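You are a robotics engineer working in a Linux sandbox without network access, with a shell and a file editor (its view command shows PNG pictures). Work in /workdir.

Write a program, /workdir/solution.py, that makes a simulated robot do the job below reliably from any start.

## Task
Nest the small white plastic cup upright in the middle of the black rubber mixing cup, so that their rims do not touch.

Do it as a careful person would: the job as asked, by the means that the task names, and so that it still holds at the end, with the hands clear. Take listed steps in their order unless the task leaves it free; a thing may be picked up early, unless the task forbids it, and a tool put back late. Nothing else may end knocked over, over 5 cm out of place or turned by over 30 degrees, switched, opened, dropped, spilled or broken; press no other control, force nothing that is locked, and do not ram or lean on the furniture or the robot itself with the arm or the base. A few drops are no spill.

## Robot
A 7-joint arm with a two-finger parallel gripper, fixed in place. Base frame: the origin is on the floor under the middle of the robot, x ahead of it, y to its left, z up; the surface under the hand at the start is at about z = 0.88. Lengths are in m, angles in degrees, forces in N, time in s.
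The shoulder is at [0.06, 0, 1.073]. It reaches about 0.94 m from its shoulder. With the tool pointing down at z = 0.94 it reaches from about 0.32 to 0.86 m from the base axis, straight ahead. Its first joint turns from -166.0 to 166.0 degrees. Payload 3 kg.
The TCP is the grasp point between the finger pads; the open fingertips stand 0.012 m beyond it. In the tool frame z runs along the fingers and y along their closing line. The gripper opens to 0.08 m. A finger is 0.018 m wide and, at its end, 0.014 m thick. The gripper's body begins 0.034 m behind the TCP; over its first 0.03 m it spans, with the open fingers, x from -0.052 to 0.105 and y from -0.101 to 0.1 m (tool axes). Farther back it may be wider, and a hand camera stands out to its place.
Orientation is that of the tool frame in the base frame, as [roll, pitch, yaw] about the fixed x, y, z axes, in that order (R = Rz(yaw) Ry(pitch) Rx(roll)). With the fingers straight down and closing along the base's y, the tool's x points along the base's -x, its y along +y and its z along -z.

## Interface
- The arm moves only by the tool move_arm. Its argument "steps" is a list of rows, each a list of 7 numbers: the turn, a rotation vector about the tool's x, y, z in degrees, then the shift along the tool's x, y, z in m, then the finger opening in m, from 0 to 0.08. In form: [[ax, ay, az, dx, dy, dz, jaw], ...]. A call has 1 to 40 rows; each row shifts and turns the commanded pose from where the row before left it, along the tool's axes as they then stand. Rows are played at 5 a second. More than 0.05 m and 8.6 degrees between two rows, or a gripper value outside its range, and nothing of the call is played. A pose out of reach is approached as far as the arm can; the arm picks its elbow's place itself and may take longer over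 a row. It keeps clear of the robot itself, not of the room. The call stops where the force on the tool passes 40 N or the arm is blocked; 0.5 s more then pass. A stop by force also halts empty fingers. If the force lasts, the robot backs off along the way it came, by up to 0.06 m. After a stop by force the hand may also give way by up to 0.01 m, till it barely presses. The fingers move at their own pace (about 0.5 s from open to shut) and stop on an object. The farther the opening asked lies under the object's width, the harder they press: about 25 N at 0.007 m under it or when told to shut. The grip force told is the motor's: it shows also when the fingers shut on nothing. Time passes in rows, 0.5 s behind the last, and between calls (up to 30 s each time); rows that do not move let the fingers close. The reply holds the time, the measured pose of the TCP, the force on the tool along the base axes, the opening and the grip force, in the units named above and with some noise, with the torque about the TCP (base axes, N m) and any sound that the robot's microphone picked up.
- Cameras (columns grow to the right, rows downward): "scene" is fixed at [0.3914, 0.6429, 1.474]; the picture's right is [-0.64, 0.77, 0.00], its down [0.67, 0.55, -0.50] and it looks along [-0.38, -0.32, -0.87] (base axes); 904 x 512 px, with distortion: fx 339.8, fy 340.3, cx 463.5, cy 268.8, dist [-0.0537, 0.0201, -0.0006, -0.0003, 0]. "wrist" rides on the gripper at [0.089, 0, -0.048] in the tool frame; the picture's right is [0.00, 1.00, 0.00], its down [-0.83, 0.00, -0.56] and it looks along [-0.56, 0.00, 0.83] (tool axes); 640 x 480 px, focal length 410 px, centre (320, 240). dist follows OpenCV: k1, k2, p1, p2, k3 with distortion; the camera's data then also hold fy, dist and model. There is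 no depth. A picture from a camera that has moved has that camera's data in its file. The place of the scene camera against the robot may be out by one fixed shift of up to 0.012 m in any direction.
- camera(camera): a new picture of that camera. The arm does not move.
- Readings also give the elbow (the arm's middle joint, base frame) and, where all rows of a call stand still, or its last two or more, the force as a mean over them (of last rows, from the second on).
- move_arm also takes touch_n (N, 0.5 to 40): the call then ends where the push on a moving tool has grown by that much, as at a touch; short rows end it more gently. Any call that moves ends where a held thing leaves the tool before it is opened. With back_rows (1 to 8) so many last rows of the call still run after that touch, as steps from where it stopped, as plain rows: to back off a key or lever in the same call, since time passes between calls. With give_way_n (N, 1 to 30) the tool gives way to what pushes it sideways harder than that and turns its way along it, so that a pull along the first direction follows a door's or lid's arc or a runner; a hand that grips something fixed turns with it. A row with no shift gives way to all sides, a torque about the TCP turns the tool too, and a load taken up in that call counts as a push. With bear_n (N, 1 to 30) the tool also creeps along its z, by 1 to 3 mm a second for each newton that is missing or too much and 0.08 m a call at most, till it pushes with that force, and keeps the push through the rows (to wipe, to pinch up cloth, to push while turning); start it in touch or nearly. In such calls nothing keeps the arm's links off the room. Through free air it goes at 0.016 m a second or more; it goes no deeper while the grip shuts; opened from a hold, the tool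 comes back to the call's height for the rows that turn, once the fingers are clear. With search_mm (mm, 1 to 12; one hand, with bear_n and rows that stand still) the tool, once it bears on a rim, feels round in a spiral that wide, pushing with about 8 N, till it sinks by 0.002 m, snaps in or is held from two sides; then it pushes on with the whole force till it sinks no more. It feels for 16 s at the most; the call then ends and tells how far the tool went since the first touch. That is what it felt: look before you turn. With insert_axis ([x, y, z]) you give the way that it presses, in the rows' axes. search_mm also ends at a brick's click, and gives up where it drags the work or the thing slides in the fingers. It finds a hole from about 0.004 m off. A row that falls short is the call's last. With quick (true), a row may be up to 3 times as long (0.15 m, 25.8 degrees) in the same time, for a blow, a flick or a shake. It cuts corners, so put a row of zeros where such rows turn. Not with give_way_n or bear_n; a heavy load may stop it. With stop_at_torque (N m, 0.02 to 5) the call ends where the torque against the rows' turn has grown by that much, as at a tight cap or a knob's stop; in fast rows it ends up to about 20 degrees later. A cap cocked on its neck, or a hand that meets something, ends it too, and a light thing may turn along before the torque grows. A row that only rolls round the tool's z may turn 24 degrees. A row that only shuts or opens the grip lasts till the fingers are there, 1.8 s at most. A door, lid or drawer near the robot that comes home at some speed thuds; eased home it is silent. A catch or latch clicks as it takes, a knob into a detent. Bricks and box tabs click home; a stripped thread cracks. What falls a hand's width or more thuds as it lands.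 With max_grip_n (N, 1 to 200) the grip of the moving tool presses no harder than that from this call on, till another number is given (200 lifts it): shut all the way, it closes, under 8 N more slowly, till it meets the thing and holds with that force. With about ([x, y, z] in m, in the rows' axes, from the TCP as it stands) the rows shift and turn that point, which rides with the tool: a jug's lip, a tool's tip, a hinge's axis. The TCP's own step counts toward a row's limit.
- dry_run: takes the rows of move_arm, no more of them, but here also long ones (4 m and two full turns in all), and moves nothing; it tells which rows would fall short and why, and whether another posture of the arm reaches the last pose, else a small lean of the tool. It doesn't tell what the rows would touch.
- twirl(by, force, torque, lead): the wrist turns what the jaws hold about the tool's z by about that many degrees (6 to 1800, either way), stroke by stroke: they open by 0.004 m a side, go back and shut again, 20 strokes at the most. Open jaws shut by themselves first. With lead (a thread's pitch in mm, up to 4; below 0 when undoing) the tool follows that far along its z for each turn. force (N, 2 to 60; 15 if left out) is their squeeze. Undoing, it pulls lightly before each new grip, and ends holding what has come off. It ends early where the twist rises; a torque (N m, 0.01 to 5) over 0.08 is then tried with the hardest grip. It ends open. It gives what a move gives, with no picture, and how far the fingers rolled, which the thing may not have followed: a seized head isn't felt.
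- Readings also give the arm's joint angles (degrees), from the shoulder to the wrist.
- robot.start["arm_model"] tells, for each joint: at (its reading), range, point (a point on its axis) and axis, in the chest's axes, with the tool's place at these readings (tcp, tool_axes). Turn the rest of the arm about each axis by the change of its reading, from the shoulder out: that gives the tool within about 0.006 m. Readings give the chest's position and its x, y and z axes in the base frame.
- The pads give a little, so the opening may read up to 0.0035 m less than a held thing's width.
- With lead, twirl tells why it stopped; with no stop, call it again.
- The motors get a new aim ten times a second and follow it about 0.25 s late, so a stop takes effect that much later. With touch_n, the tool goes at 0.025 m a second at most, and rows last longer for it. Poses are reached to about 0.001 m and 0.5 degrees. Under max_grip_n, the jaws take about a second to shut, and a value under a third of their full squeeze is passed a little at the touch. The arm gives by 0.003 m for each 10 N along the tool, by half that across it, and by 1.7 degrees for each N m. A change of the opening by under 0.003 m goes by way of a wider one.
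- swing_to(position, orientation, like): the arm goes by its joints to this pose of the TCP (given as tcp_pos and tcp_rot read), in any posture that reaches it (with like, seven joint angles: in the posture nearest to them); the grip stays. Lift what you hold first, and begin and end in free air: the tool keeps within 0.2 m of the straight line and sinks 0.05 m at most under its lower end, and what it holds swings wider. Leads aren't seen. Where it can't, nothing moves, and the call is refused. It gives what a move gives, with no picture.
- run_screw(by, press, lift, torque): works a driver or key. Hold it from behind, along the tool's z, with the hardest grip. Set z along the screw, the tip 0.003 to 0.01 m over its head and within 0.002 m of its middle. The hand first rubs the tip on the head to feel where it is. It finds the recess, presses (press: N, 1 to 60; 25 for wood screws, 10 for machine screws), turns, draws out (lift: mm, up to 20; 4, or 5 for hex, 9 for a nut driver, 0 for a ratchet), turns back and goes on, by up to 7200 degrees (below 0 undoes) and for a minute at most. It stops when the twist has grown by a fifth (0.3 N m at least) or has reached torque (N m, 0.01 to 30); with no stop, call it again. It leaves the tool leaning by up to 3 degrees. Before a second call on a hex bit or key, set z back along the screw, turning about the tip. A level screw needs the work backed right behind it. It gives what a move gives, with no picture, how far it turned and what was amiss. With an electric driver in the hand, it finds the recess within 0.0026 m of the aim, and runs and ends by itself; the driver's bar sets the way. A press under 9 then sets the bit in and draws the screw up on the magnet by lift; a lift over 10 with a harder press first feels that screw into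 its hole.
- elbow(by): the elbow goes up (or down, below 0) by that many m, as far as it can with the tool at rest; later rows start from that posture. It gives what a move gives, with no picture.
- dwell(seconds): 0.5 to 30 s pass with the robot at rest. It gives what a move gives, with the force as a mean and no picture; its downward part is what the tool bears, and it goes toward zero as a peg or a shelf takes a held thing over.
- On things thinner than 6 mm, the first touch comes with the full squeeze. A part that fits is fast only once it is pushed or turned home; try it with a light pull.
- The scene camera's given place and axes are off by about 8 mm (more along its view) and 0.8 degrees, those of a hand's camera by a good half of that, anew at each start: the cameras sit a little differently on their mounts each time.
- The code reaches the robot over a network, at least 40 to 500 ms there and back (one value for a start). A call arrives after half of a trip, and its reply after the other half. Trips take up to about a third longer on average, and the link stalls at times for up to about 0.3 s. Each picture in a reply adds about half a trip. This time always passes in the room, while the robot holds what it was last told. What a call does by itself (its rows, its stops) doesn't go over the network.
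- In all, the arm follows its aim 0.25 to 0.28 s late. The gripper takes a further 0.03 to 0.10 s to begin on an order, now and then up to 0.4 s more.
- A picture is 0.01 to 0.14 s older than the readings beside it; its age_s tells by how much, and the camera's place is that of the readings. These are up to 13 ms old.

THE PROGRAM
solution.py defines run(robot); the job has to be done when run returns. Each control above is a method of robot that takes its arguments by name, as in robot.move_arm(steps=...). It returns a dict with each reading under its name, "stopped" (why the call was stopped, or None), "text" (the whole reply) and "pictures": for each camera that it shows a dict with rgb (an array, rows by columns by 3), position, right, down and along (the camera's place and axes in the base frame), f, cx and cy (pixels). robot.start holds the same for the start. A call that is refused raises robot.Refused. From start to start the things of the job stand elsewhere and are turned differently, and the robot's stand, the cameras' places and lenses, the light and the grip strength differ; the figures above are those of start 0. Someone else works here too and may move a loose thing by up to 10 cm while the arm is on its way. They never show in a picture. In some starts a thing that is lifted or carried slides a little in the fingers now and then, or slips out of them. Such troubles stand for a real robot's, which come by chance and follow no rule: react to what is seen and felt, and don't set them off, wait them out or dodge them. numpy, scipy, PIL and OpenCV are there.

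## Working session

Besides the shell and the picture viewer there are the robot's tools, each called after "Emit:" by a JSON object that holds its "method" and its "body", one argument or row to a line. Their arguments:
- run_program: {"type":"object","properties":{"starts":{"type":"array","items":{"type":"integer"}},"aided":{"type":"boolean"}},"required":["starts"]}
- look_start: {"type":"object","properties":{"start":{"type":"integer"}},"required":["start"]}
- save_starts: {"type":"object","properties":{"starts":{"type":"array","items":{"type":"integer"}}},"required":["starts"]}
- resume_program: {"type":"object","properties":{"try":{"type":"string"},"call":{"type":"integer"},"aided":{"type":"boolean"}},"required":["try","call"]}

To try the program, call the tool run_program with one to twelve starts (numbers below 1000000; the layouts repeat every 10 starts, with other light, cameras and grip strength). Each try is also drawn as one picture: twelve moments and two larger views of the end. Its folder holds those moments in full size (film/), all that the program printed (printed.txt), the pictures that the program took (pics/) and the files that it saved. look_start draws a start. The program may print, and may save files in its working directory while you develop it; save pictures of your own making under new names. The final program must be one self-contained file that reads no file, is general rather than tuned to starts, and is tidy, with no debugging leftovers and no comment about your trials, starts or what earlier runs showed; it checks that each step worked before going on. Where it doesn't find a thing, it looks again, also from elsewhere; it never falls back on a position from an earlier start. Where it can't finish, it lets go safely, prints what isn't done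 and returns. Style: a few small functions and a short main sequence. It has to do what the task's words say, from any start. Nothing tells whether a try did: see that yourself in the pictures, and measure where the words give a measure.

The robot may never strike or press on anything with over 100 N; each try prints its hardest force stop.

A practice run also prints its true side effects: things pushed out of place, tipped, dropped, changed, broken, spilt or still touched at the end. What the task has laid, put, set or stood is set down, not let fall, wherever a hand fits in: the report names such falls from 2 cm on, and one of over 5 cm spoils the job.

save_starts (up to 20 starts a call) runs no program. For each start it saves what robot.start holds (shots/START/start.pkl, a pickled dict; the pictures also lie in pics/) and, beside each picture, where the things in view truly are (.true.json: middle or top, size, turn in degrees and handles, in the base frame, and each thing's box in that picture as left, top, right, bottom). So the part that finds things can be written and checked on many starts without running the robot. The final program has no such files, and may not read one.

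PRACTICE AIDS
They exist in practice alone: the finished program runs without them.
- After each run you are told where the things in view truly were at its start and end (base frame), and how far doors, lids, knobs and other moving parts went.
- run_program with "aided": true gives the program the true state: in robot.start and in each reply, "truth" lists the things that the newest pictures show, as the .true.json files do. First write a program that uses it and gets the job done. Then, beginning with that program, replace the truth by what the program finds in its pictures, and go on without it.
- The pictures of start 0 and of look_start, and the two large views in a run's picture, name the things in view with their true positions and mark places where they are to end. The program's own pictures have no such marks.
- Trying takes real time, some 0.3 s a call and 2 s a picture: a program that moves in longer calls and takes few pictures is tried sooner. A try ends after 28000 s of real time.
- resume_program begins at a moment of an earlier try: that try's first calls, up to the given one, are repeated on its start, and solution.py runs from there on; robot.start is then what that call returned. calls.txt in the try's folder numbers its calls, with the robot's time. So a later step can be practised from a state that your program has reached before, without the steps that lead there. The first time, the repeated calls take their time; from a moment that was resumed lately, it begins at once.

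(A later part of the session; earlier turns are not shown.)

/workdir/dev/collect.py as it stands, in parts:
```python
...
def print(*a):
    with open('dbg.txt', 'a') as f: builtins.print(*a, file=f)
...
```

View /tmp/a.png

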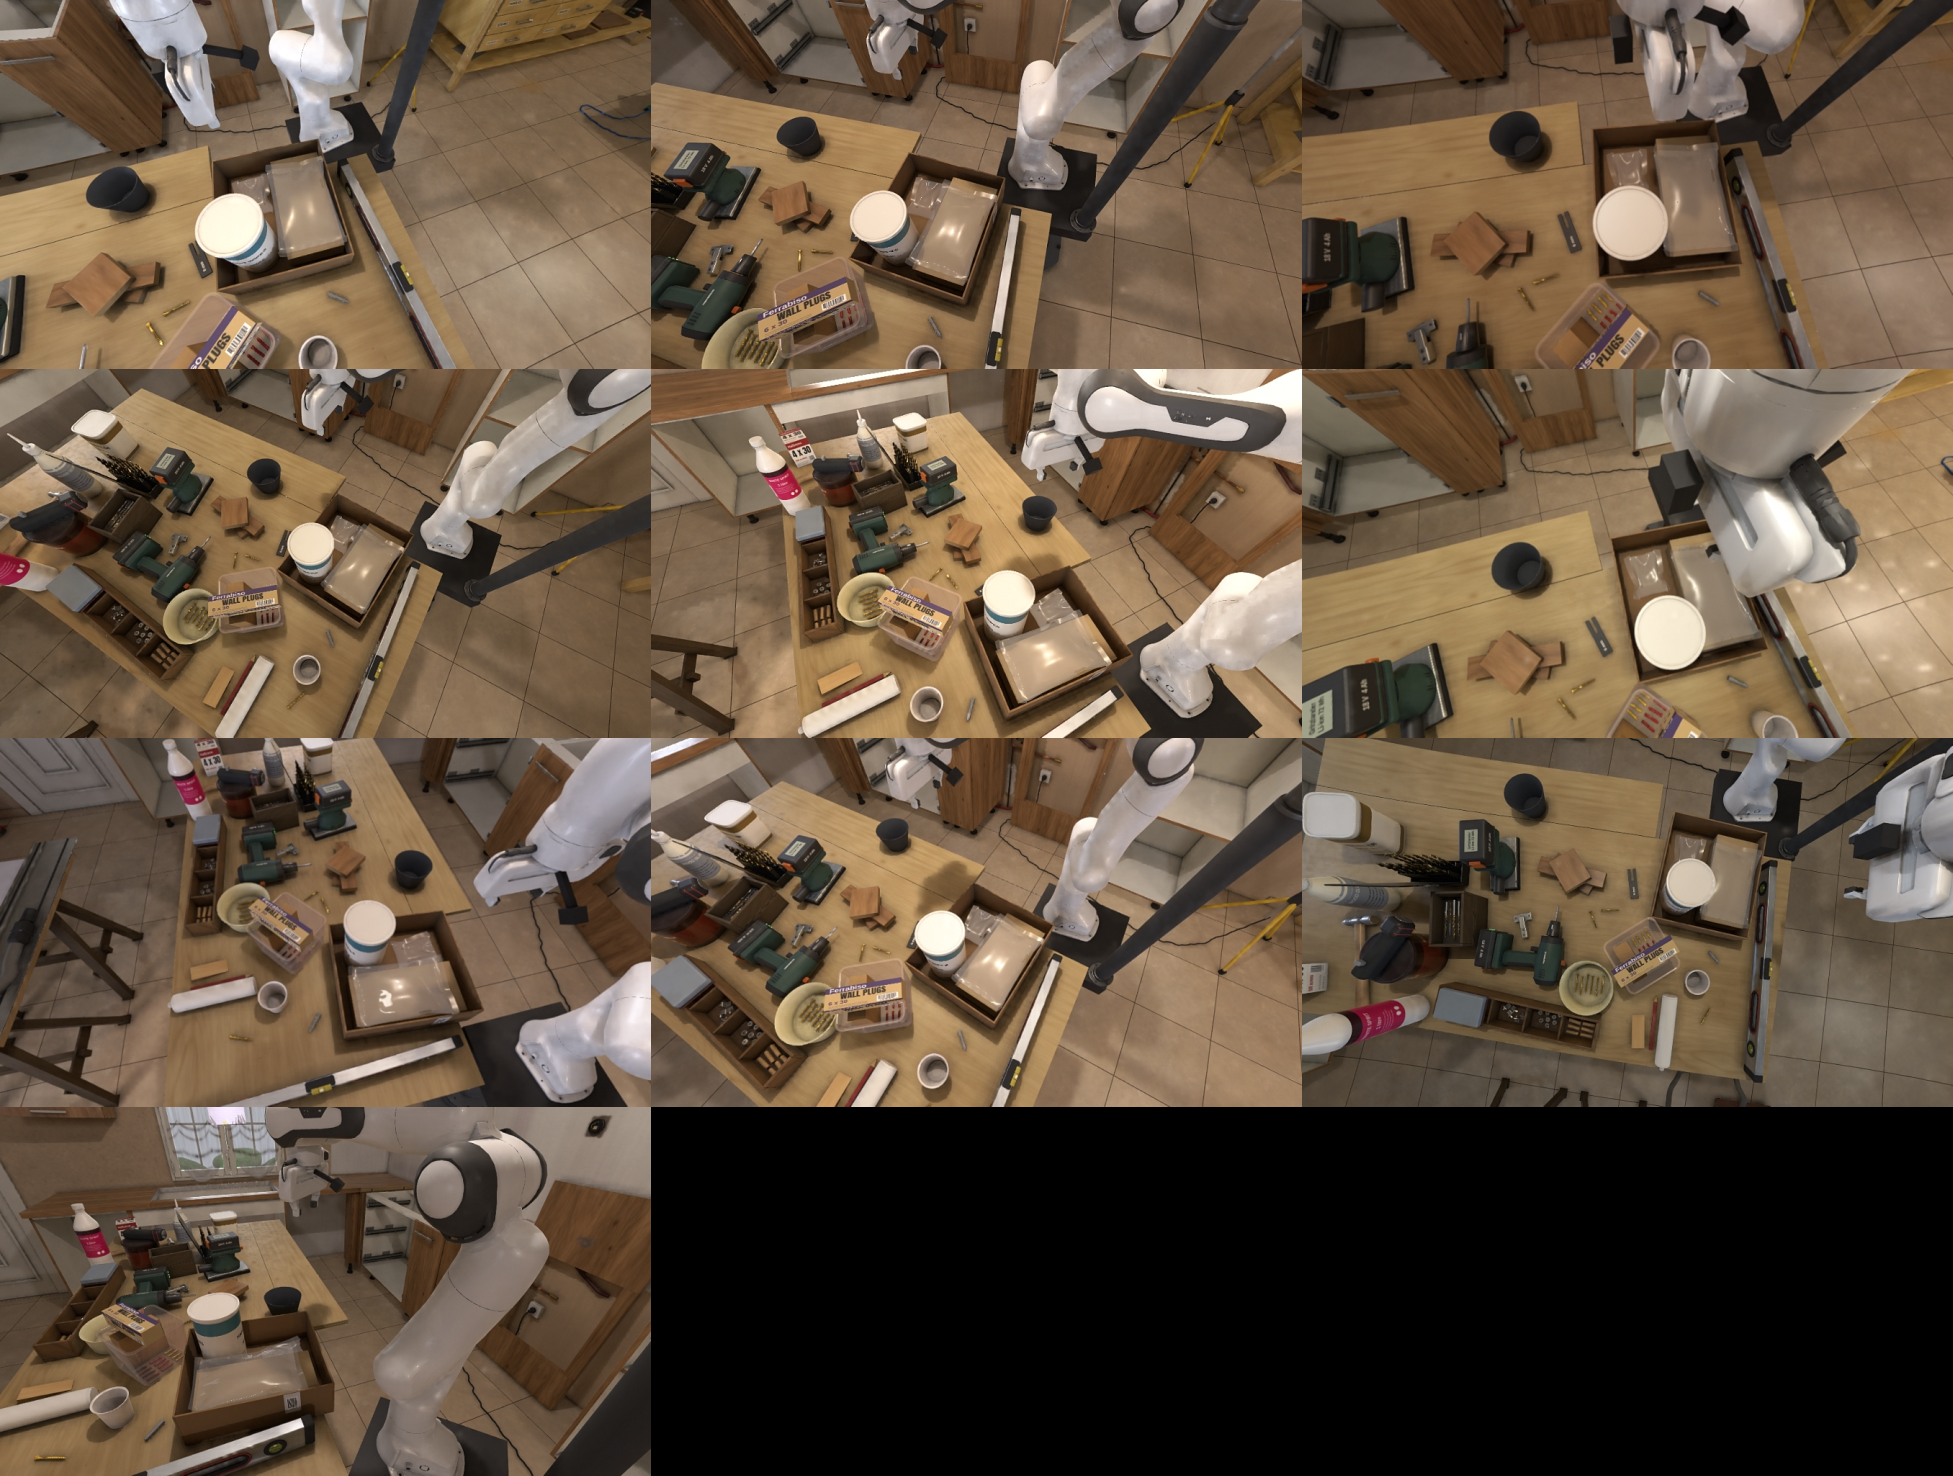

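View /tmp/b.png

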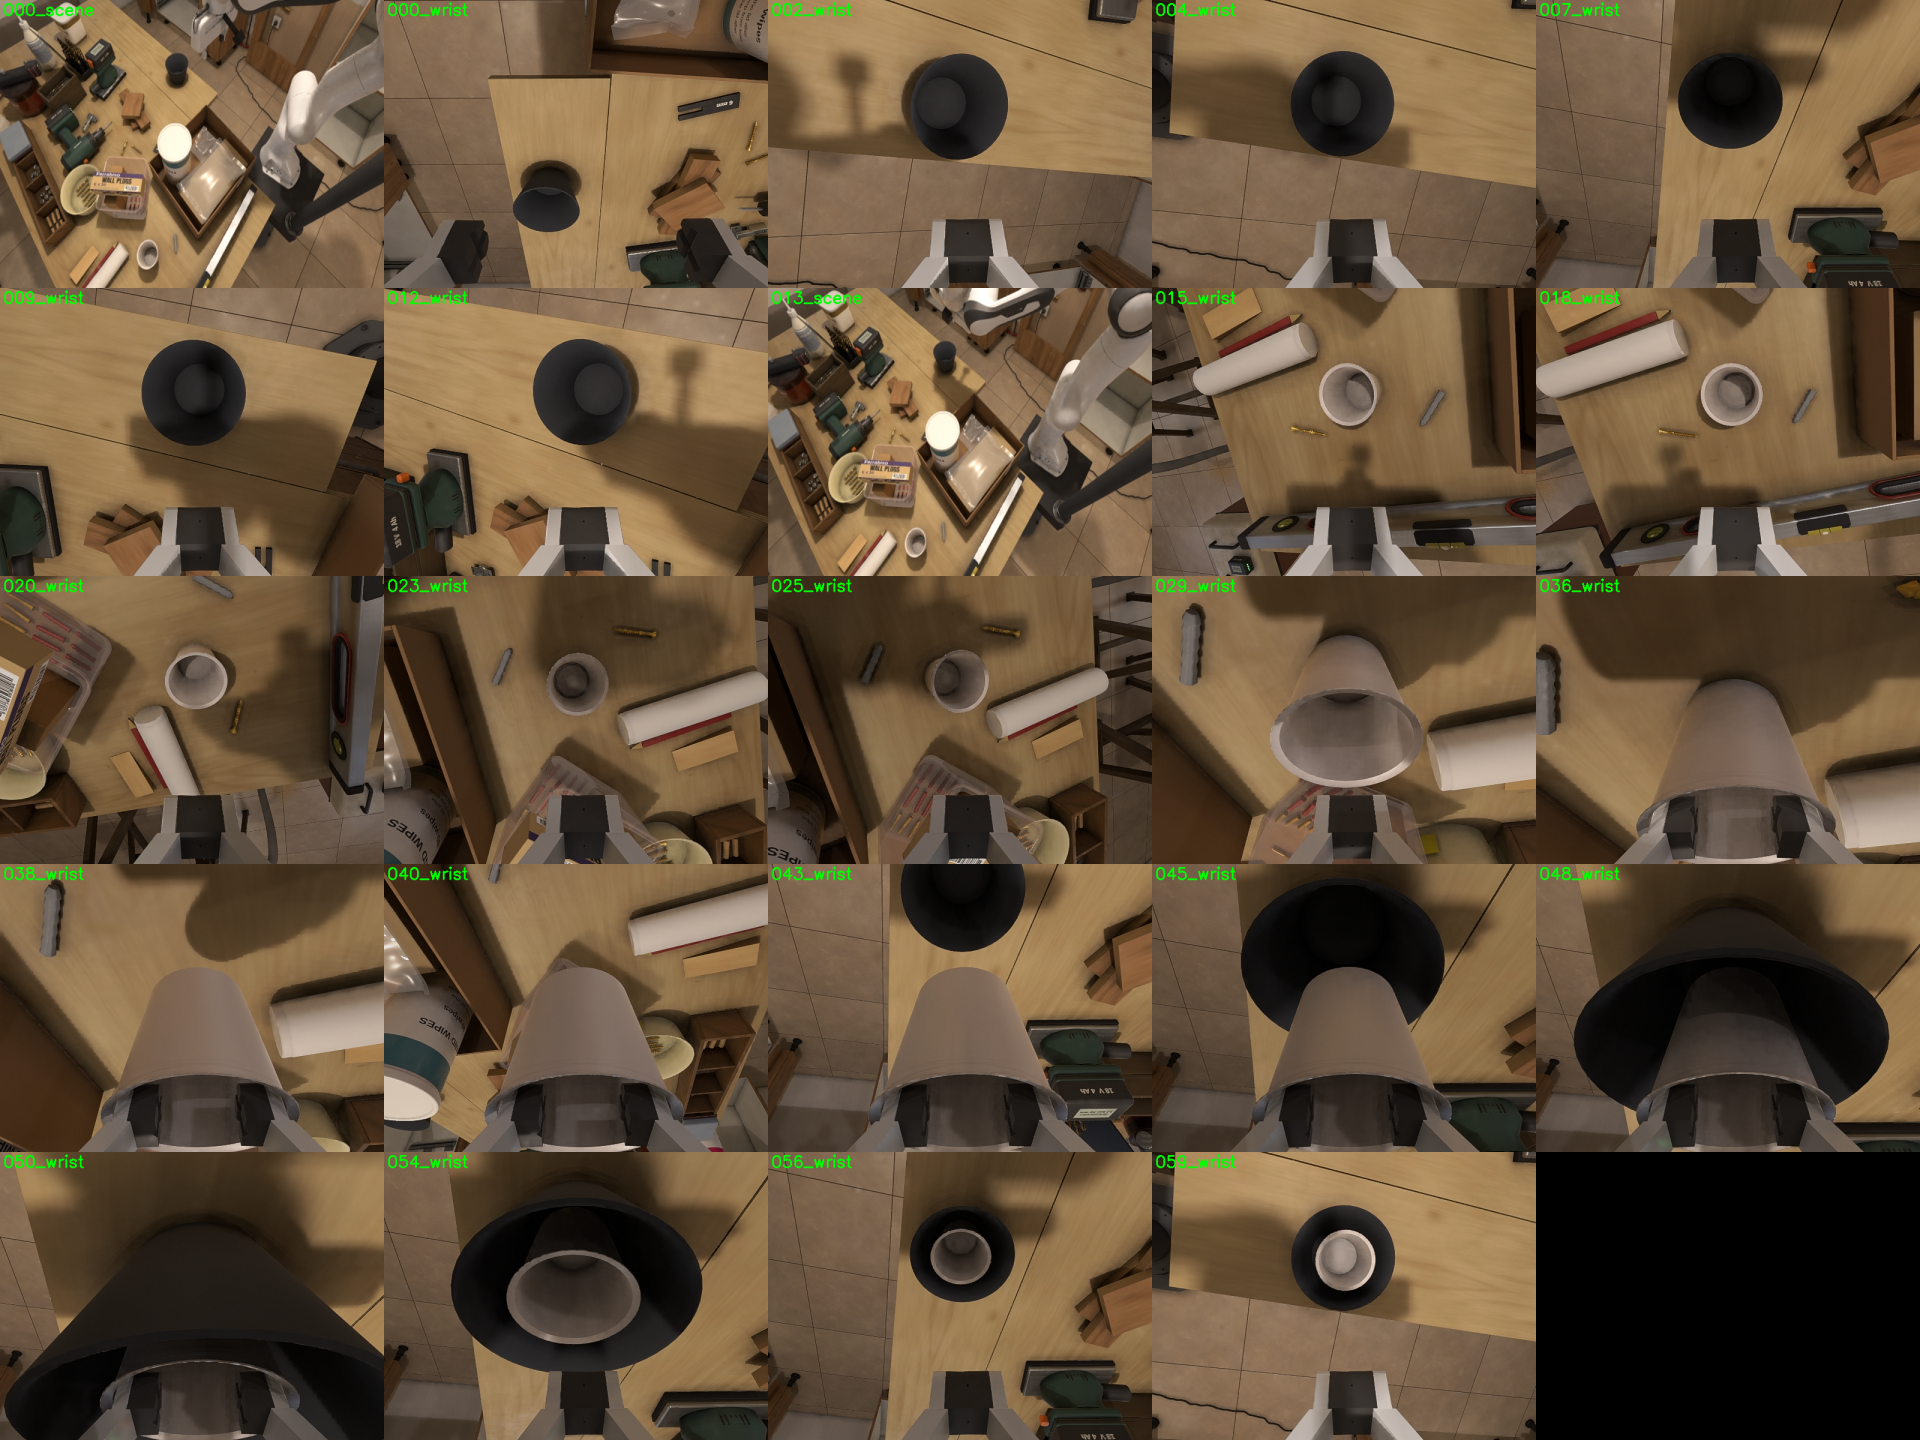

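```bash
cd /workdir && cat > dev/stat.py <<'E'
import pickle,numpy as np,cv2,json,glob
from scipy.spatial.transform import Rotation as Rot
np.set_printoptions(precision=2,suppress=True,linewidth=200)
def proj(p,X):
    R=np.array([p['right'],p['down'],p['along']]);Y=(X-p['position'])@R.T
    K=np.array([[p['f'],0,p['cx']],[0,p.get('fy',p['f']),p['cy']],[0,0,1.]])
    return cv2.projectPoints(Y,np.zeros(3),np.zeros(3),K,np.array(p.get('dist',[0]*5),float))[0][:,0]
a=np.linspace(0,6.283,40,endpoint=False)
def samp(p,c,r):
    uv=proj(p,np.c_[c[0]+r*np.cos(a),c[1]+r*np.sin(a),np.full(40,c[2])]).round().astype(int)
    h,w=p['rgb'].shape[:2];ok=(uv[:,0]>=0)&(uv[:,0]<w)&(uv[:,1]>=0)&(uv[:,1]<h)
    f=np.log(cv2.blur(p['rgb'],(3,3))[uv[ok,1],uv[ok,0]]+8.)
    return np.c_[f[:,2]-f[:,0],f[:,0]]
def pc(x): 
    x=np.vstack(x); return np.r_[np.percentile(x[:,0],[5,50,95]),np.percentile(x[:,1],[5,50,95])] if len(x) else None
for s in range(10):
    L=pickle.load(open(f'runs/007_start{s}/log.pkl','rb'))
    M=[];D={k:[] for k in ('Win','Wout','Bin','Bout')}
    for t,r,m in L:
        if 'wrist' not in r['pictures']: continue
        p=r['pictures']['wrist'];R=Rot.from_euler('xyz',m['tcp_rot'],degrees=True)
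        A=Rot.from_matrix(np.array([p['right'],p['down'],p['along']]).T)
        M.append(np.r_[R.inv().apply(np.array(p['position'])-m['tcp_pos'])*1e3,(R.inv()*A).as_euler('zxy',degrees=True)])
        T={x['name']:x for x in r['truth']}
        if t=='W' and 'plastic cup' in T:
            c=[*T['plastic cup']['centre'][:2],.948];D['Win'].append(samp(p,c,.024));D['Wout'].append(samp(p,c,.052))
        if t=='B' and 'rubber mixing cup' in T:
            c=[*T['rubber mixing cup']['centre'][:2],.961];D['Bin'].append(samp(p,c,.045));D['Bout'].append(samp(p,c,.08))
    M=np.array(M);print(s,'mount',M.mean(0),M.std(0),{k:v for k,v in p.items() if k in('f','cx','cy','dist','fy')})
    print('   W',pc(D['Win']),pc(D['Wout']),'\n   B',pc(D['Bin']),pc(D['Bout']))
print(r.keys(), m.keys())
for s in range(20):
    p=pickle.load(open(f'shots/{s}/start.pkl','rb'))['pictures']['scene']
    T={x['name']:x for x in json.load(open(f'shots/{s}/pics/000_scene.true.json'))['things']}
    o=[]
    for n,z,r0,r1 in(('plastic cup',.948,.02,.065),('rubber mixing cup',.961,.035,.09)):
        if n in T:
            c=[*T[n]['centre'][:2],z];o+=[np.median(samp(p,c,r0),0),np.median(samp(p,c,r1),0)]
    print(s,*o,p.get('model'))
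E
python dev/stat.py 2>&1 | grep -v Warn; mv dev/stat.py dev/colstat.py
```

```text
0 mount [ 89.02   0.63 -47.66  90.02   0.   -34.17] [0.61 0.81 0.31 0.05 0.05 0.05] {'f': 409.9, 'cx': 320.0, 'cy': 240.0}
   W [-0.29 -0.2  -0.11  3.99  4.79  5.27] [-0.6  -0.55 -0.17  4.39  4.85  5.06] 
   B [-0.12 -0.04  0.06  3.    3.58  3.91] [-0.64 -0.57 -0.53  4.48  5.05  5.2 ]
1 mount [ 85.75   0.49 -49.53  89.96  -0.03 -34.22] [0.55 0.66 0.24 0.03 0.05 0.05] {'f': 409.9, 'cx': 320.0, 'cy': 240.0}
   W [-0.35 -0.3  -0.24  4.01  4.64  5.06] [-0.72 -0.65 -0.62  4.48  5.02  5.19] 
   B [-0.22 -0.12 -0.04  3.13  3.69  3.99] [-0.71 -0.64 -0.58  4.64  5.17  5.33]
2 mount [ 85.79   0.39 -49.75  90.01   0.02 -34.24] [0.38 0.47 0.3  0.04 0.05 0.04] {'f': 409.9, 'cx': 320.0, 'cy': 240.0}
   W [-0.37 -0.28 -0.25  4.32  5.08  5.36] [-0.73 -0.64 -0.34  4.67  5.17  5.38] 
   B [-0.18 -0.09 -0.06  3.3   3.93  4.19] [-0.75 -0.62 -0.55  4.72  5.33  5.43]
3 mount [ 85.67   0.27 -49.71  90.03   0.01 -34.27] [0.55 0.62 0.24 0.04 0.08 0.07] {'f': 409.9, 'cx': 320.0, 'cy': 240.0}
   W [-0.33 -0.24 -0.18  4.08  4.58  5.02] [-0.68 -0.58 -0.55  4.33  4.85  5.01] 
   B [-0.17 -0.03  0.05  2.89  3.57  3.81] [-0.68 -0.57 -0.51  4.47  5.02  5.22]
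4 mount [ 85.64   0.06 -49.76  90.03   0.02 -34.22] [0.54 0.5  0.22 0.04 0.05 0.04] {'f': 409.9, 'cx': 320.0, 'cy': 240.0}
   W [-0.35 -0.28 -0.21  3.97  4.67  5.07] [-0.69 -0.62 -0.57  4.28  4.9   5.02] 
   B [-0.14 -0.05  0.    3.    3.62  3.97] [-0.68 -0.58 -0.42  4.47  5.09  5.22]
5 mount [ 85.98   0.32 -49.74  89.98  -0.01 -34.22] [0.51 0.8  0.28 0.03 0.05 0.04] {'f': 409.9, 'cx': 320.0, 'cy': 240.0}
   W [-0.34 -0.24 -0.19  4.06  4.69  4.94] [-0.63 -0.59 -0.56  4.82  4.94  5.07] 
   B [-0.2  -0.07  0.03  2.94  3.66  3.89] [-0.68 -0.6  -0.53  4.56  5.13  5.25]
6 mount [ 86.37   0.28 -50.12  89.93  -0.05 -34.2 ] [0.55 0.77 0.21 0.06 0.05 0.05] {'f': 409.9, 'cx': 320.0, 'cy': 240.0}
   W [-0.36 -0.29 -0.24  4.06  4.76  4.95] [-0.67 -0.64 -0.36  4.7   4.94  5.03] 
   B [-0.2  -0.12 -0.04  2.71  3.66  3.89] [-0.75 -0.67 -0.6   4.33  5.03  5.17]
7 mount [ 86.63  -0.18 -49.99  90.03   0.   -34.21] [0.6  0.67 0.28 0.04 0.04 0.04] {'f': 409.9, 'cx': 320.0, 'cy': 240.0}
   W [-0.37 -0.32 -0.25  4.02  4.7   5.14] [-0.74 -0.66 -0.63  4.54  5.06  5.23] 
   B [-0.24 -0.13 -0.03  3.09  3.65  4.13] [-0.7  -0.62 -0.38  4.73  5.11  5.37]
8 mount [ 85.84  -0.69 -50.07  90.03   0.07 -34.21] [0.55 0.38 0.3  0.05 0.04 0.05] {'f': 409.9, 'cx': 320.0, 'cy': 240.0}
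   W [-0.37 -0.33 -0.25  4.11  4.63  4.85] [-0.67 -0.61 -0.57  4.37  4.71  5.04] 
   B [-0.15 -0.08 -0.03  2.77  3.37  3.85] [-0.66 -0.61 -0.57  4.55  4.93  5.18]
9 mount [ 86.68  -0.35 -49.98  89.93  -0.04 -34.27] [0.68 0.91 0.26 0.05 0.08 0.06] {'f': 409.9, 'cx': 320.0, 'cy': 240.0}
   W [-0.38 -0.33 -0.27  3.93  4.73  5.01] [-0.72 -0.68 -0.63  4.39  4.93  5.04] 
   B [-0.25 -0.16 -0.09  2.89  3.73  3.91] [-0.79 -0.7  -0.65  4.36  5.06  5.2 ]
dict_keys(['stopped', 'text', 'taken', 'truth', 'pictures']) dict_keys(['stopped', 'text', 'clock', 'tcp_pos', 'tcp_rot', 'ft_force', 'ft_torque', 'gripper_width', 'grip_force', 'joint angles', 'elbow', "joints allow a turn about the tool's z of", 'chest position', 'chest axes', 'truth', 'pictures'])
0 [-0.25  4.8 ] [-0.64  4.96] [-0.04  3.75] [-0.61  4.8 ] radial
1 [-0.23  4.38] [-0.58  5.03] [0.   3.85] [-0.52  5.14] radial
2 [-0.31  5.01] [-0.65  5.17] [-0.11  3.94] [-0.64  5.05] radial
3 [-0.23  4.74] [-0.62  4.91] [0.   3.65] [-0.59  5.12] radial
4 [-0.3   4.65] [-0.61  5.21] [-0.06  3.93] [-0.49  4.91] radial
5 [-0.09  4.65] [-0.5   4.92] [0.14 3.68] [-0.47  5.03] radial
6 [-0.24  4.77] [-0.64  4.89] [-0.06  3.68] [-0.62  5.08] radial
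7 [-0.22  4.87] [-0.56  4.91] [-0.05  3.92] [-0.33  4.54] radial
8 [-0.25  4.79] [-0.64  4.9 ] [-0.07  3.66] [-0.6   4.99] radial
9 [-0.22  4.6 ] [-0.57  4.77] [-0.04  3.75] [-0.54  5.11] radial
10 [-0.2   4.67] [-0.55  5.14] [0.04 3.74] [-0.5  5.2] radial
11 [-0.24  4.74] [-0.6   5.09] [-0.04  3.88] [-0.57  5.16] radial
12 [-0.26  4.76] [-0.69  4.89] [-0.1   3.53] [-0.65  5.02] radial
13 [-0.27  4.8 ] [-0.63  4.97] [-0.06  3.61] [-0.62  5.1 ] radial
14 [-0.33  4.86] [-0.63  5.19] [-0.06  4.1 ] [-0.48  4.97] radial
15 [-0.19  4.95] [-0.61  4.95] [-0.02  3.87] [-0.57  5.2 ] radial
16 [-0.22  4.72] [-0.58  4.84] [0.05 3.6 ] [-0.57  5.08] radial
17 [-0.26  4.96] [-0.59  5.18] [-0.04  3.93] [-0.42  4.9 ] radial
18 [-0.16  4.77] [-0.56  4.84] [0.03 3.66] [-0.51  4.92] radial
19 [-0.25  4.76] [-0.58  4.62] [-0.03  3.62] [-0.55  5.04] radial
```

```bash
cd /workdir && tail -n 16 runs/007_start3/dbg.txt | cut -c1-260; tail -n 18 runs/007_start3/calls.txt | cut -c1-200; python - <<'E'
import pickle
for s in (3,9,4):
    L=pickle.load(open(f'runs/007_start{s}/log.pkl','rb'))
    for t,r,m in L:
        if t in('in','down','up'): print(s,t,m['tcp_pos'],m['ft_force'],m['ft_torque'],m['gripper_width'],[(x['centre'],x['tilt'],x['yaw']) for x in r['truth'] if 'cup' in x['name']])
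print(m['text'])
E
```

```text
go [0.732  0.2283 1.1788] err [1.9 1.6 0.7] 0.0 None [19.0, 22.8, -0.3, 74.1, 0.1, 73.1, 0.0] [0.2482, 0.0621, 1.3285] 0.032 60.5
snap over [('plastic cup', [0.736, 0.231, 1.149], 0, [1.114, 1.183]), ('rubber mixing cup', [0.734, 0.229, 0.92], 0, [0.88, 0.961])]
go [0.732  0.2283 1.0438] err [-0.5  0.2 -0. ] 0.0 None [20.9, 24.4, -2.6, 91.6, 1.4, 54.0, -0.8] [0.2536, 0.0693, 1.3291] 0.032 63.2
snap over [('plastic cup', [0.734, 0.229, 1.013], 0, [0.978, 1.047]), ('rubber mixing cup', [0.734, 0.229, 0.92], 0, [0.88, 0.961])]
go [0.732  0.2283 0.9788] err [ 0.2  0.6 -0.6] 0.0 None [20.7, 28.4, -2.2, 95.4, 1.5, 46.3, -0.9] [0.2712, 0.0775, 1.3128] 0.0322 66.2
snap in [('plastic cup', [0.735, 0.23, 0.947], 0, [0.913, 0.981]), ('rubber mixing cup', [0.734, 0.229, 0.92], 0, [0.88, 0.961]), ('cup hinge', [0.872, 0.603, 0.89], 0, [0.88, 0.901])]
go [0.732  0.2283 0.9388] err [ 0.5  0.4 10.5] 0.1 stopped in row 12: the force on the tool changed by as much as was asked; the commanded pose now lies on the row's line, as far along as the tool got [20.6, 30.5, -2.1, 96.4, 1.5, 43.1, -0.9] [0.2782, 0.0796, 
snap down [('plastic cup', [0.735, 0.23, 0.918], 0, [0.884, 0.953]), ('rubber mixing cup', [0.734, 0.229, 0.92], 0, [0.88, 0.961]), ('cup hinge', [0.872, 0.603, 0.89], 0, [0.88, 0.901])]
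grip 0.0 0.0 None
go [0.732  0.2283 1.0088] err [ 0.3 -0.4  0.3] 0.1 None [20.5, 26.3, -2.1, 94.0, 1.2, 49.8, -0.8] [0.2611, 0.0701, 1.3206] 0.0 74.1
snap up [('plastic cup', [0.724, 0.227, 0.918], 0, [0.884, 0.953]), ('rubber mixing cup', [0.734, 0.229, 0.92], 0, [0.88, 0.961])]
go [0.6947 0.2156 1.172 ] err [-1.1  0.6 -0.3] 0.4 None [20.2, 20.9, -1.7, 75.5, 0.5, 83.3, -0.2] [0.2413, 0.0636, 1.3392] 0.0 76.6
snap N [('plastic cup', [0.724, 0.227, 0.918], 0, [0.884, 0.953]), ('rubber mixing cup', [0.734, 0.229, 0.92], 0, [0.88, 0.961])]
go [0.7167 0.1881 1.1714] err [-0.1 -0.2 -0.6] 0.2 None [17.7, 19.9, -9.2, 80.0, 24.9, 77.4, 74.3] [0.2383, 0.0437, 1.3413] 0.0 80.4
snap N [('plastic cup', [0.724, 0.227, 0.918], 0, [0.884, 0.953]), ('rubber mixing cup', [0.734, 0.229, 0.92], 0, [0.88, 0.961])]
snap scene [('plastic cup', [0.724, 0.227, 0.918], 0, [0.884, 0.953]), ('rubber mixing cup', [0.734, 0.229, 0.92], 0, [0.88, 0.961])]
32 55.3 s move_arm
33 55.6 s camera
34 60.5 s move_arm
35 60.8 s camera
36 63.2 s move_arm
37 63.6 s camera
38 66.2 s move_arm
39 66.5 s camera
40 69.9 s move_arm
41 70.2 s camera
42 72.0 s move_arm
43 74.1 s move_arm
44 74.4 s camera
45 76.6 s move_arm
46 76.9 s camera
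47 80.4 s move_arm
48 80.7 s camera
49 81.1 s camera
3 in [0.7322, 0.2289, 0.9782] [-0.6, -0.4, -0.6] [-0.01, 0.0, 0.0] 0.0322 [([0.735, 0.23, 0.947], 0, -160.0), ([0.734, 0.229, 0.92], 0, 63.0), ([0.872, 0.603, 0.89], 0, 110.0)]
3 down [0.7325, 0.2287, 0.9493] [-0.3, 0.5, 0.6] [0.01, 0.02, -0.02] 0.0322 [([0.735, 0.23, 0.918], 0, -160.0), ([0.734, 0.229, 0.92], 0, 63.0), ([0.872, 0.603, 0.89], 0, 110.0)]
3 up [0.7323, 0.2279, 1.0091] [0.0, 0.7, -0.6] [-0.01, -0.05, -0.01] 0.0 [([0.724, 0.227, 0.918], 0, -129.0), ([0.734, 0.229, 0.92], 0, 63.0)]
9 in [0.544, -0.2057, 0.9792] [0.2, -0.5, -1.0] [-0.06, 0.04, 0.02] 0.0322 [([0.545, -0.206, 0.949], 0, 160.0), ([0.547, -0.206, 0.92], 0, -110.0)]
9 down [0.5447, -0.2049, 0.9491] [-0.3, 0.0, 0.8] [-0.01, 0.05, -0.03] 0.0322 [([0.546, -0.205, 0.918], 1, 160.0), ([0.547, -0.206, 0.92], 0, -110.0)]
9 up [0.5447, -0.2044, 1.0093] [-1.0, -0.8, 0.1] [-0.01, -0.02, 0.03] 0.0 [([0.546, -0.21, 0.918], 0, -149.0), ([0.547, -0.206, 0.92], 0, -110.0)]
4 in [0.6632, 0.1282, 0.9791] [0.5, -0.2, 0.3] [0.02, 0.0, 0.01] 0.0312 [([0.667, 0.129, 0.947], 1, -161.0), ([0.664, 0.127, 0.92], 0, -91.0)]
4 down [0.6629, 0.1248, 0.95] [0.2, 0.1, 0.1] [0.04, -0.02, -0.03] 0.0312 [([0.667, 0.126, 0.919], 1, -161.0), ([0.664, 0.127, 0.92], 0, -91.0)]
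4 up [0.6607, 0.1282, 1.0083] [-0.5, 0.6, 0.0] [0.01, -0.01, -0.03] 0.0002 [([0.667, 0.126, 0.918], 0, -161.0), ([0.664, 0.127, 0.92], 0, -91.0)]
clock: 74.4
tcp_pos: [0.6424, 0.0894, 1.1708]
tcp_rot: [171.5, -19.9, 104.6]
ft_force: [-0.4, 0.0, 0.4]
ft_torque: [0.01, 0.02, 0.01]
gripper_width: 0.0002
grip_force: 24.2
joint angles: [8.4, 1.7, -5.9, 104.3, 22.6, 71.1, 72.5]
elbow: [0.1488, 0.0044, 1.3858]
joints allow a turn about the tool's z of: [40.0, -280.0]
chest position: [0.0001, -0.0001, 1.073]
chest axes: [[1.0, 0.0, 0.0], [0.0, 1.0, 0.0], [0.0, 0.0, 1.0]]
```

```bash
cd /workdir && cat > solution.py <<'E'
import numpy as np
def show(tag, r):
    print(tag, r.get('gripper_width'), r.get('ft_force'), [(t['centre'], t['tilt'], t['yaw']) for t in r['truth'] if t['name'] == 'plastic cup'])
def run(robot):
    show('0', robot.camera(camera='wrist'))
    for j in (0.0,):
        r = robot.move_arm(steps=[[0] * 6 + [j]] * 2); show(j, r); show('c', robot.camera(camera='wrist'))
    for k in range(3):
        r = robot.move_arm(steps=[[0, 0, 0, 0.0017, 0, -0.0098, 0]] * 2); show(k, r); show('c', robot.camera(camera='wrist'))
E
```

```text
(no output)
```

Emit:
{"method": "resume_program", "body": {
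  "try": "007_start3",
  "call": 40,
  "aided": true
}}

```text
start 3: the program ran to its end; ended at 76 s after 9 calls; force stops 0; side effects: none; picture: runs/008_start3/film.png
truly, at the start (base frame, m): plastic cup middle [0.253, 0.713, 0.914], turned 166.0 degrees; rubber mixing cup middle [0.734, 0.229, 0.92], turned 63.0 degrees; cover cap bag middle [0.252, 0.389, 0.974]; spirit level middle [0.095, 0.62, 0.914], turned -87.0 degrees; hinge pack middle [0.247, 0.375, 0.921], turned -94.0 degrees; lid middle [0.392, 0.44, 1.08], turned -90.0 degrees; wall plug middle [0.24, 0.61, 0.885], turned -40.0 degrees; fittings carton middle [0.315, 0.37, 0.929], turned -94.0 degrees; hand wipe tub middle [0.392, 0.44, 0.982], turned -90.0 degrees
truly, at the end (base frame, m): plastic cup middle [0.726, 0.231, 0.918], turned -140.0 degrees; rubber mixing cup middle [0.734, 0.229, 0.92], turned 63.0 degrees; board offcut middle [0.74, 0.41, 0.925], turned -50.0 degrees; board offcut middle [0.74, 0.41, 0.907], turned -6.0 degrees; board offcut middle [0.74, 0.41, 0.889], turned -22.0 degrees; plastic packer middle [0.54, 0.41, 0.883], turned -75.0 degrees; sander battery middle [0.977, 0.401, 1.023], turned -78.0 degrees; hanger screw middle [0.6, 0.51, 0.884], turned 10.0 degrees; orbital sander middle [0.973, 0.42, 0.939], turned -78.0 degrees; velour sanding sheet middle [0.975, 0.41, 0.88], turned -78.0 degrees; sander battery release key middle [0.964, 0.462, 1.023], turned to -0.0 degrees (shut 0.0, open 12.0); hanger screw middle [0.65, 0.55, 0.884], turned -60.0 degrees; shelf pin bag middle [0.375, 0.292, 0.901]; hand wipe tub middle [0.392, 0.44, 0.982], turned -90.0 degrees; drill driver chuck middle [0.76, 0.6, 0.918], turned to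 -0.0 degrees (shut 0.0, open 360.0); lid middle [0.392, 0.44, 1.08], turned -90.0 degrees
truly, parts that move: sander battery release key turns from 0 (shut) to 12 (open) degrees: -0 at the start, -0 to -0 on the way, -0 at the end; drill driver chuck turns from 0 (shut) to 360 (open) degrees: -0 at the start, -0 to -0 on the way, -0 at the end
0 None None [([0.735, 0.23, 0.918], 0, -160.0)]
0.0 0.0 [0.2, 0.4, 0.0] [([0.726, 0.231, 0.918], 0, -140.0)]
c None None [([0.726, 0.231, 0.918], 0, -140.0)]
0 0.0 [-0.5, -0.4, -0.4] [([0.726, 0.231, 0.918], 0, -140.0)]
c None None [([0.726, 0.231, 0.918], 0, -140.0)]
1 0.0 [0.0, -0.8, -0.4] [([0.726, 0.231, 0.918], 0, -140.0)]
c None None [([0.726, 0.231, 0.918], 0, -140.0)]
2 0.0 [0.1, 0.2, 0.3] [([0.726, 0.231, 0.918], 0, -140.0)]
c None None [([0.726, 0.231, 0.918], 0, -140.0)]
```

```bash
cd /workdir && cat > solution.py <<'E'
import numpy as np
def show(tag, r):
    print(tag, r.get('gripper_width'), r.get('ft_force'), [(t['centre'], t['tilt'], t['yaw']) for t in r['truth'] if t['name'] == 'plastic cup'])
def run(robot):
    show('0', robot.camera(camera='wrist'))
    for j in (0.041, 0.037, 0.033, 0.029, 0.025, 0.02, 0.0):
        r = robot.move_arm(steps=[[0] * 6 + [j]] * 2); show(j, r)
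E
```

```text
(no output)
```

Emit:
{"method": "resume_program", "body": {
  "try": "007_start3",
  "call": 40,
  "aided": true
}}

```text
start 3: the program ran to its end; ended at 88 s after 8 calls; force stops 0; side effects: none; picture: runs/009_start3/film.png
truly, at the start (base frame, m): plastic cup middle [0.253, 0.713, 0.914], turned 166.0 degrees; rubber mixing cup middle [0.734, 0.229, 0.92], turned 63.0 degrees; cover cap bag middle [0.252, 0.389, 0.974]; spirit level middle [0.095, 0.62, 0.914], turned -87.0 degrees; hinge pack middle [0.247, 0.375, 0.921], turned -94.0 degrees; lid middle [0.392, 0.44, 1.08], turned -90.0 degrees; wall plug middle [0.24, 0.61, 0.885], turned -40.0 degrees; fittings carton middle [0.315, 0.37, 0.929], turned -94.0 degrees; hand wipe tub middle [0.392, 0.44, 0.982], turned -90.0 degrees
truly, at the end (base frame, m): plastic cup middle [0.732, 0.23, 0.918], turned -151.0 degrees; rubber mixing cup middle [0.734, 0.229, 0.92], turned 63.0 degrees; board offcut middle [0.74, 0.41, 0.925], turned -50.0 degrees; board offcut middle [0.74, 0.41, 0.907], turned -6.0 degrees; board offcut middle [0.74, 0.41, 0.889], turned -22.0 degrees; plastic packer middle [0.54, 0.41, 0.883], turned -75.0 degrees; orbital sander middle [0.973, 0.42, 0.939], turned -78.0 degrees; sander battery middle [0.977, 0.401, 1.023], turned -78.0 degrees; hanger screw middle [0.6, 0.51, 0.884], turned 10.0 degrees; sander battery release key middle [0.964, 0.462, 1.023], turned to -0.0 degrees (shut 0.0, open 12.0); hanger screw middle [0.65, 0.55, 0.884], turned -60.0 degrees; shelf pin bag middle [0.375, 0.292, 0.901]; drill driver chuck middle [0.76, 0.6, 0.918], turned to -0.0 degrees (shut 0.0, open 360.0); hand wipe tub middle [0.392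, 0.44, 0.982], turned -90.0 degrees; cup hinge middle [0.872, 0.603, 0.89], turned 110.0 degrees; lid middle [0.392, 0.44, 1.08], turned -90.0 degrees
truly, parts that move: sander battery release key turns from 0 (shut) to 12 (open) degrees: -0 at the start, -0 to -0 on the way, -0 at the end; drill driver chuck turns from 0 (shut) to 360 (open) degrees: -0 at the start, -0 to -0 on the way, -0 at the end
0 None None [([0.735, 0.23, 0.918], 0, -160.0)]
0.041 0.0319 [0.2, 0.4, 0.3] [([0.735, 0.23, 0.918], 0, -160.0)]
0.037 0.0308 [0.5, -0.3, 0.1] [([0.735, 0.23, 0.918], 0, -160.0)]
0.033 0.0307 [-0.3, 0.6, 0.6] [([0.735, 0.23, 0.918], 0, -160.0)]
0.029 0.0283 [-0.4, 0.0, -0.7] [([0.733, 0.229, 0.919], 1, -151.0)]
0.025 0.0241 [-0.2, -0.9, -0.2] [([0.732, 0.23, 0.918], 0, -151.0)]
0.02 0.0202 [0.6, 0.2, -0.2] [([0.732, 0.23, 0.918], 0, -151.0)]
0.0 0.0 [0.1, 1.1, 0.1] [([0.732, 0.23, 0.918], 0, -151.0)]
```

```bash
cd /workdir && cat > solution.py <<'E'
import numpy as np
def show(tag, r):
    print(tag, r.get('gripper_width'), r.get('ft_force'), r.get('tcp_pos'), r.get('clock'), [(t['centre'], t['tilt'], t['yaw']) for t in r['truth'] if t['name'] == 'plastic cup'])
def run(robot):
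    show('0', robot.camera(camera='wrist'))
    def lift_and_set(j=0.045):
        robot.move_arm(steps=[[0] * 6 + [0.022]] * 2, max_grip_n=200)
        show('held', robot.move_arm(steps=[[0] * 6 + [j]] * 3))
        robot.move_arm(steps=[[0, 0, 0, 0.00087, 0, -0.0049, j]] * 2)
        show('down', robot.move_arm(steps=[[0, 0, 0, -0.00035, 0, 0.00197, j]] * 10, touch_n=2))
    show('ramp', robot.move_arm(steps=[[0] * 6 + [j] for j in np.arange(0.036, 0.0235, -0.001)]))
    lift_and_set()
    show('slow', robot.move_arm(steps=[[0] * 6 + [0]] * 2, max_grip_n=3))
    lift_and_set()
    show('press', robot.move_arm(steps=[[0, 0, 0, -0.00017, 0, 0.001, 0.045]]))
    show('fast', robot.move_arm(steps=[[0] * 6 + [0]] * 2))
    lift_and_set()
    show('press', robot.move_arm(steps=[[0, 0, 0, -0.00017, 0, 0.001, 0.045]]))
    show('ramp', robot.move_arm(steps=[[0] * 6 + [j] for j in np.arange(0.036, 0.0235, -0.001)]))
    lift_and_set()
    show('fast', robot.move_arm(steps=[[0] * 6 + [0]] * 2))
    lift_and_set()
    show('fast', robot.move_arm(steps=[[0] * 6 + [0]] * 2))
E
```

```text
(no output)
```

Emit:
{"method": "resume_program", "body": {
  "try": "007_start3",
  "call": 40,
  "aided": true
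}}

```text
start 3: the program ran to its end; ended at 147 s after 29 calls; force stops 0; side effects: none; picture: runs/010_start3/film.png
truly, at the start (base frame, m): plastic cup middle [0.253, 0.713, 0.914], turned 166.0 degrees; rubber mixing cup middle [0.734, 0.229, 0.92], turned 63.0 degrees; cover cap bag middle [0.252, 0.389, 0.974]; spirit level middle [0.095, 0.62, 0.914], turned -87.0 degrees; hinge pack middle [0.247, 0.375, 0.921], turned -94.0 degrees; lid middle [0.392, 0.44, 1.08], turned -90.0 degrees; wall plug middle [0.24, 0.61, 0.885], turned -40.0 degrees; fittings carton middle [0.315, 0.37, 0.929], turned -94.0 degrees; hand wipe tub middle [0.392, 0.44, 0.982], turned -90.0 degrees
truly, at the end (base frame, m): plastic cup middle [0.734, 0.229, 0.918], turned -147.0 degrees; rubber mixing cup middle [0.734, 0.229, 0.92], turned 64.0 degrees; board offcut middle [0.74, 0.41, 0.925], turned -50.0 degrees; board offcut middle [0.74, 0.41, 0.907], turned -6.0 degrees; board offcut middle [0.74, 0.41, 0.889], turned -22.0 degrees; plastic packer middle [0.54, 0.41, 0.883], turned -75.0 degrees; orbital sander middle [0.973, 0.42, 0.939], turned -78.0 degrees; sander battery middle [0.977, 0.401, 1.023], turned -78.0 degrees; hanger screw middle [0.6, 0.51, 0.884], turned 10.0 degrees; hanger screw middle [0.65, 0.55, 0.884], turned -60.0 degrees; sander battery release key middle [0.964, 0.462, 1.023], turned to -0.0 degrees (shut 0.0, open 12.0); shelf pin bag middle [0.375, 0.292, 0.901]; drill driver chuck middle [0.76, 0.6, 0.918], turned to -0.0 degrees (shut 0.0, open 360.0); hand wipe tub middle [0.392, 0.44, 0.982], turned -90.0 degrees; cup hinge middle [0.872, 0.603, 0.89], turned 110.0 degrees; lid middle [0.392, 0.44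, 1.08], turned -90.0 degrees
truly, parts that move: sander battery release key turns from 0 (shut) to 12 (open) degrees: -0 at the start, -0 to -0 on the way, -0 at the end; drill driver chuck turns from 0 (shut) to 360 (open) degrees: -0 at the start, -0 to -0 on the way, -0 at the end
0 None None None None [([0.735, 0.23, 0.918], 0, -160.0)]
ramp 0.0245 [0.2, 0.4, 0.0] [0.7325, 0.2285, 0.9492] 77.7 [([0.733, 0.229, 0.918], 0, -147.0)]
held 0.0328 [-0.3, 0.6, 0.4] [0.7325, 0.2285, 0.9492] 85.6 [([0.733, 0.229, 0.919], 0, -147.0)]
down 0.0328 [-0.2, -0.5, -0.7] [0.7321, 0.2284, 0.9491] 89.0 [([0.733, 0.229, 0.918], 0, -147.0)]
slow 0.0 [-0.7, 0.3, 0.0] [0.732, 0.2284, 0.9491] 91.8 [([0.733, 0.229, 0.918], 0, -147.0)]
held 0.0334 [0.6, 0.4, -0.1] [0.732, 0.2284, 0.949] 99.4 [([0.733, 0.229, 0.919], 0, -147.0)]
down 0.0334 [0.8, 0.2, 0.5] [0.7313, 0.2282, 0.9489] 102.7 [([0.733, 0.229, 0.918], 0, -147.0)]
press 0.0334 [-1.3, -0.5, 2.9] [0.7324, 0.2285, 0.9488] 103.7 [([0.733, 0.229, 0.918], 0, -147.0)]
fast 0.0 [0.4, -0.2, 0.5] [0.732, 0.2281, 0.948] 105.3 [([0.733, 0.229, 0.918], 0, -147.0)]
held 0.0329 [0.3, -0.3, -0.2] [0.7319, 0.2281, 0.948] 112.9 [([0.734, 0.229, 0.919], 0, -147.0)]
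down 0.0331 [0.2, -0.3, 0.6] [0.7319, 0.2283, 0.9478] 116.4 [([0.733, 0.229, 0.918], 0, -147.0)]
press 0.0331 [-0.7, -0.7, 3.3] [0.7319, 0.2284, 0.9478] 117.4 [([0.733, 0.229, 0.918], 0, -147.0)]
ramp 0.0235 [0.2, -0.2, -0.4] [0.7326, 0.2288, 0.9467] 121.6 [([0.733, 0.229, 0.918], 0, -147.0)]
held 0.0311 [0.5, 0.1, 0.5] [0.7325, 0.2289, 0.9468] 129.5 [([0.733, 0.229, 0.918], 0, -147.0)]
down 0.0315 [-0.3, -0.6, 1.0] [0.7321, 0.2279, 0.9468] 132.7 [([0.733, 0.228, 0.918], 0, -147.0)]
fast 0.0 [-0.5, -0.3, -0.3] [0.732, 0.228, 0.9468] 134.4 [([0.733, 0.228, 0.918], 0, -147.0)]
held 0.0313 [0.0, 0.2, 0.0] [0.732, 0.228, 0.9469] 141.9 [([0.733, 0.228, 0.918], 0, -147.0)]
down 0.0318 [-0.3, -0.2, -0.7] [0.7317, 0.2283, 0.9471] 145.2 [([0.733, 0.229, 0.918], 0, -147.0)]
fast 0.0 [0.2, 0.0, 1.0] [0.7318, 0.2282, 0.9471] 146.8 [([0.734, 0.229, 0.918], 0, -147.0)]
```

```bash
cd /workdir && cat > solution.py <<'E'
import numpy as np
def show(tag, r):
    print(tag, r.get('gripper_width'), r.get('ft_force'), r.get('tcp_pos'), r.get('clock'), [(t['centre'], t['tilt'], t['yaw']) for t in r['truth'] if t['name'] == 'plastic cup'])
def run(robot):
    show('0', robot.camera(camera='wrist'))
    show('press', robot.move_arm(steps=[[0, 0, 0, -0.00017, 0, 0.001, 0.045]]))
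    show('ramp', robot.move_arm(steps=[[0] * 6 + [j] for j in np.arange(0.036, 0.0235, -0.001)]))
E
```

```text
(no output)
```

Emit:
{"method": "resume_program", "body": {
  "try": "007_start3",
  "call": 40,
  "aided": true
}}

```text
start 3: the program ran to its end; ended at 88 s after 3 calls; force stops 0; side effects: cup is still touched; picture: runs/011_start3/film.png
truly, at the start (base frame, m): plastic cup middle [0.253, 0.713, 0.914], turned 166.0 degrees; rubber mixing cup middle [0.734, 0.229, 0.92], turned 63.0 degrees; cover cap bag middle [0.252, 0.389, 0.974]; spirit level middle [0.095, 0.62, 0.914], turned -87.0 degrees; hinge pack middle [0.247, 0.375, 0.921], turned -94.0 degrees; lid middle [0.392, 0.44, 1.08], turned -90.0 degrees; wall plug middle [0.24, 0.61, 0.885], turned -40.0 degrees; fittings carton middle [0.315, 0.37, 0.929], turned -94.0 degrees; hand wipe tub middle [0.392, 0.44, 0.982], turned -90.0 degrees
truly, at the end (base frame, m): plastic cup middle [0.726, 0.227, 0.92], turned -134.0 degrees; rubber mixing cup middle [0.734, 0.229, 0.92], turned 63.0 degrees; board offcut middle [0.74, 0.41, 0.925], turned -50.0 degrees; board offcut middle [0.74, 0.41, 0.907], turned -6.0 degrees; board offcut middle [0.74, 0.41, 0.889], turned -22.0 degrees; plastic packer middle [0.54, 0.41, 0.883], turned -75.0 degrees; orbital sander middle [0.973, 0.42, 0.939], turned -78.0 degrees; sander battery middle [0.977, 0.401, 1.023], turned -78.0 degrees; hanger screw middle [0.6, 0.51, 0.884], turned 10.0 degrees; sander battery release key middle [0.964, 0.462, 1.023], turned to -0.0 degrees (shut 0.0, open 12.0); hanger screw middle [0.65, 0.55, 0.884], turned -60.0 degrees; shelf pin bag middle [0.375, 0.292, 0.901]; drill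 driver chuck middle [0.76, 0.6, 0.918], turned to -0.0 degrees (shut 0.0, open 360.0); hand wipe tub middle [0.392, 0.44, 0.982], turned -90.0 degrees; cup hinge middle [0.872, 0.603, 0.89], turned 110.0 degrees; lid middle [0.392, 0.44, 1.08], turned -90.0 degrees
truly, parts that move: sander battery release key turns from 0 (shut) to 12 (open) degrees: -0 at the start, -0 to -0 on the way, -0 at the end; drill driver chuck turns from 0 (shut) to 360 (open) degrees: -0 at the start, -0 to -0 on the way, -0 at the end
0 None None None None [([0.735, 0.23, 0.918], 0, -160.0)]
press 0.0319 [0.1, 0.5, 2.3] [0.7325, 0.2286, 0.9492] 69.4 [([0.735, 0.23, 0.918], 0, -160.0)]
ramp 0.0221 [-0.2, -0.6, -0.5] [0.7326, 0.2283, 0.9481] 87.9 [([0.726, 0.227, 0.92], 4, -134.0)]
```

```bash
cd /workdir && sed -n 20,34p runs/007_start3/calls.txt; grep -n -B3 -A3 "grip 0.022" runs/007_start3/dbg.txt | cut -c1-200; cat > solution.py <<'E'
import numpy as np
def show(tag, r):
    print(tag, r.get('gripper_width'), r.get('grip_force'), r.get('ft_force'), r.get('clock'), [(t['centre'], t['tilt'], t['yaw']) for t in r['truth'] if t['name'] == 'plastic cup'])
def run(robot):
    show('0', robot.camera(camera='wrist'))
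    for n in (3, 6, 10, 200):
        show('22', robot.move_arm(steps=[[0] * 6 + [0.022]] * 2, max_grip_n=n))
        show(n, robot.move_arm(steps=[[0] * 6 + [0.045]] * 3))
E
```

```text
20 33.3 s move_arm
21 33.6 s camera
22 35.8 s move_arm
23 38.1 s move_arm
24 38.5 s camera
25 39.8 s move_arm
26 42.8 s move_arm
27 44.2 s move_arm
28 50.2 s move_arm
29 50.5 s camera
30 52.5 s move_arm
31 52.8 s camera
32 55.3 s move_arm
33 55.6 s camera
34 60.5 s move_arm
24-snap hover [('plastic cup', [0.253, 0.713, 0.914], 0, [0.88, 0.948]), ('rubber mixing cup', [0.734, 0.229, 0.92], 0, [0.88, 0.961])]
25-go [0.251  0.7135 0.9898] err [ 0.3 -0.2  0.1] 0.3 None [72.8, 39.8, 6.5, 72.4, -15.1, 69.2, 98.8] [0.1273, 0.2544, 1.2626] 0.0 39.8
26-go [0.251  0.7135 0.9448] err [-0.5  0.1  0.6] 0.3 None [72.9, 42.2, 6.2, 75.0, -15.7, 64.4, 99.9] [0.1324, 0.263, 1.2517] 0.0 42.8
27:grip 0.022 0.022 None
28-grip 0.045 0.0319 None
29-snap held [('plastic cup', [0.253, 0.713, 0.914], 0, [0.88, 0.949]), ('rubber mixing cup', [0.734, 0.229, 0.92], 0, [0.88, 0.961])]
30-go [0.251  0.7135 1.0048] err [-0.6 -0.5  0.2] 0.3 None [72.9, 39.0, 6.6, 71.6, -14.9, 70.7, 98.5] [0.1284, 0.2528, 1.268] 0.0323 52.5
```

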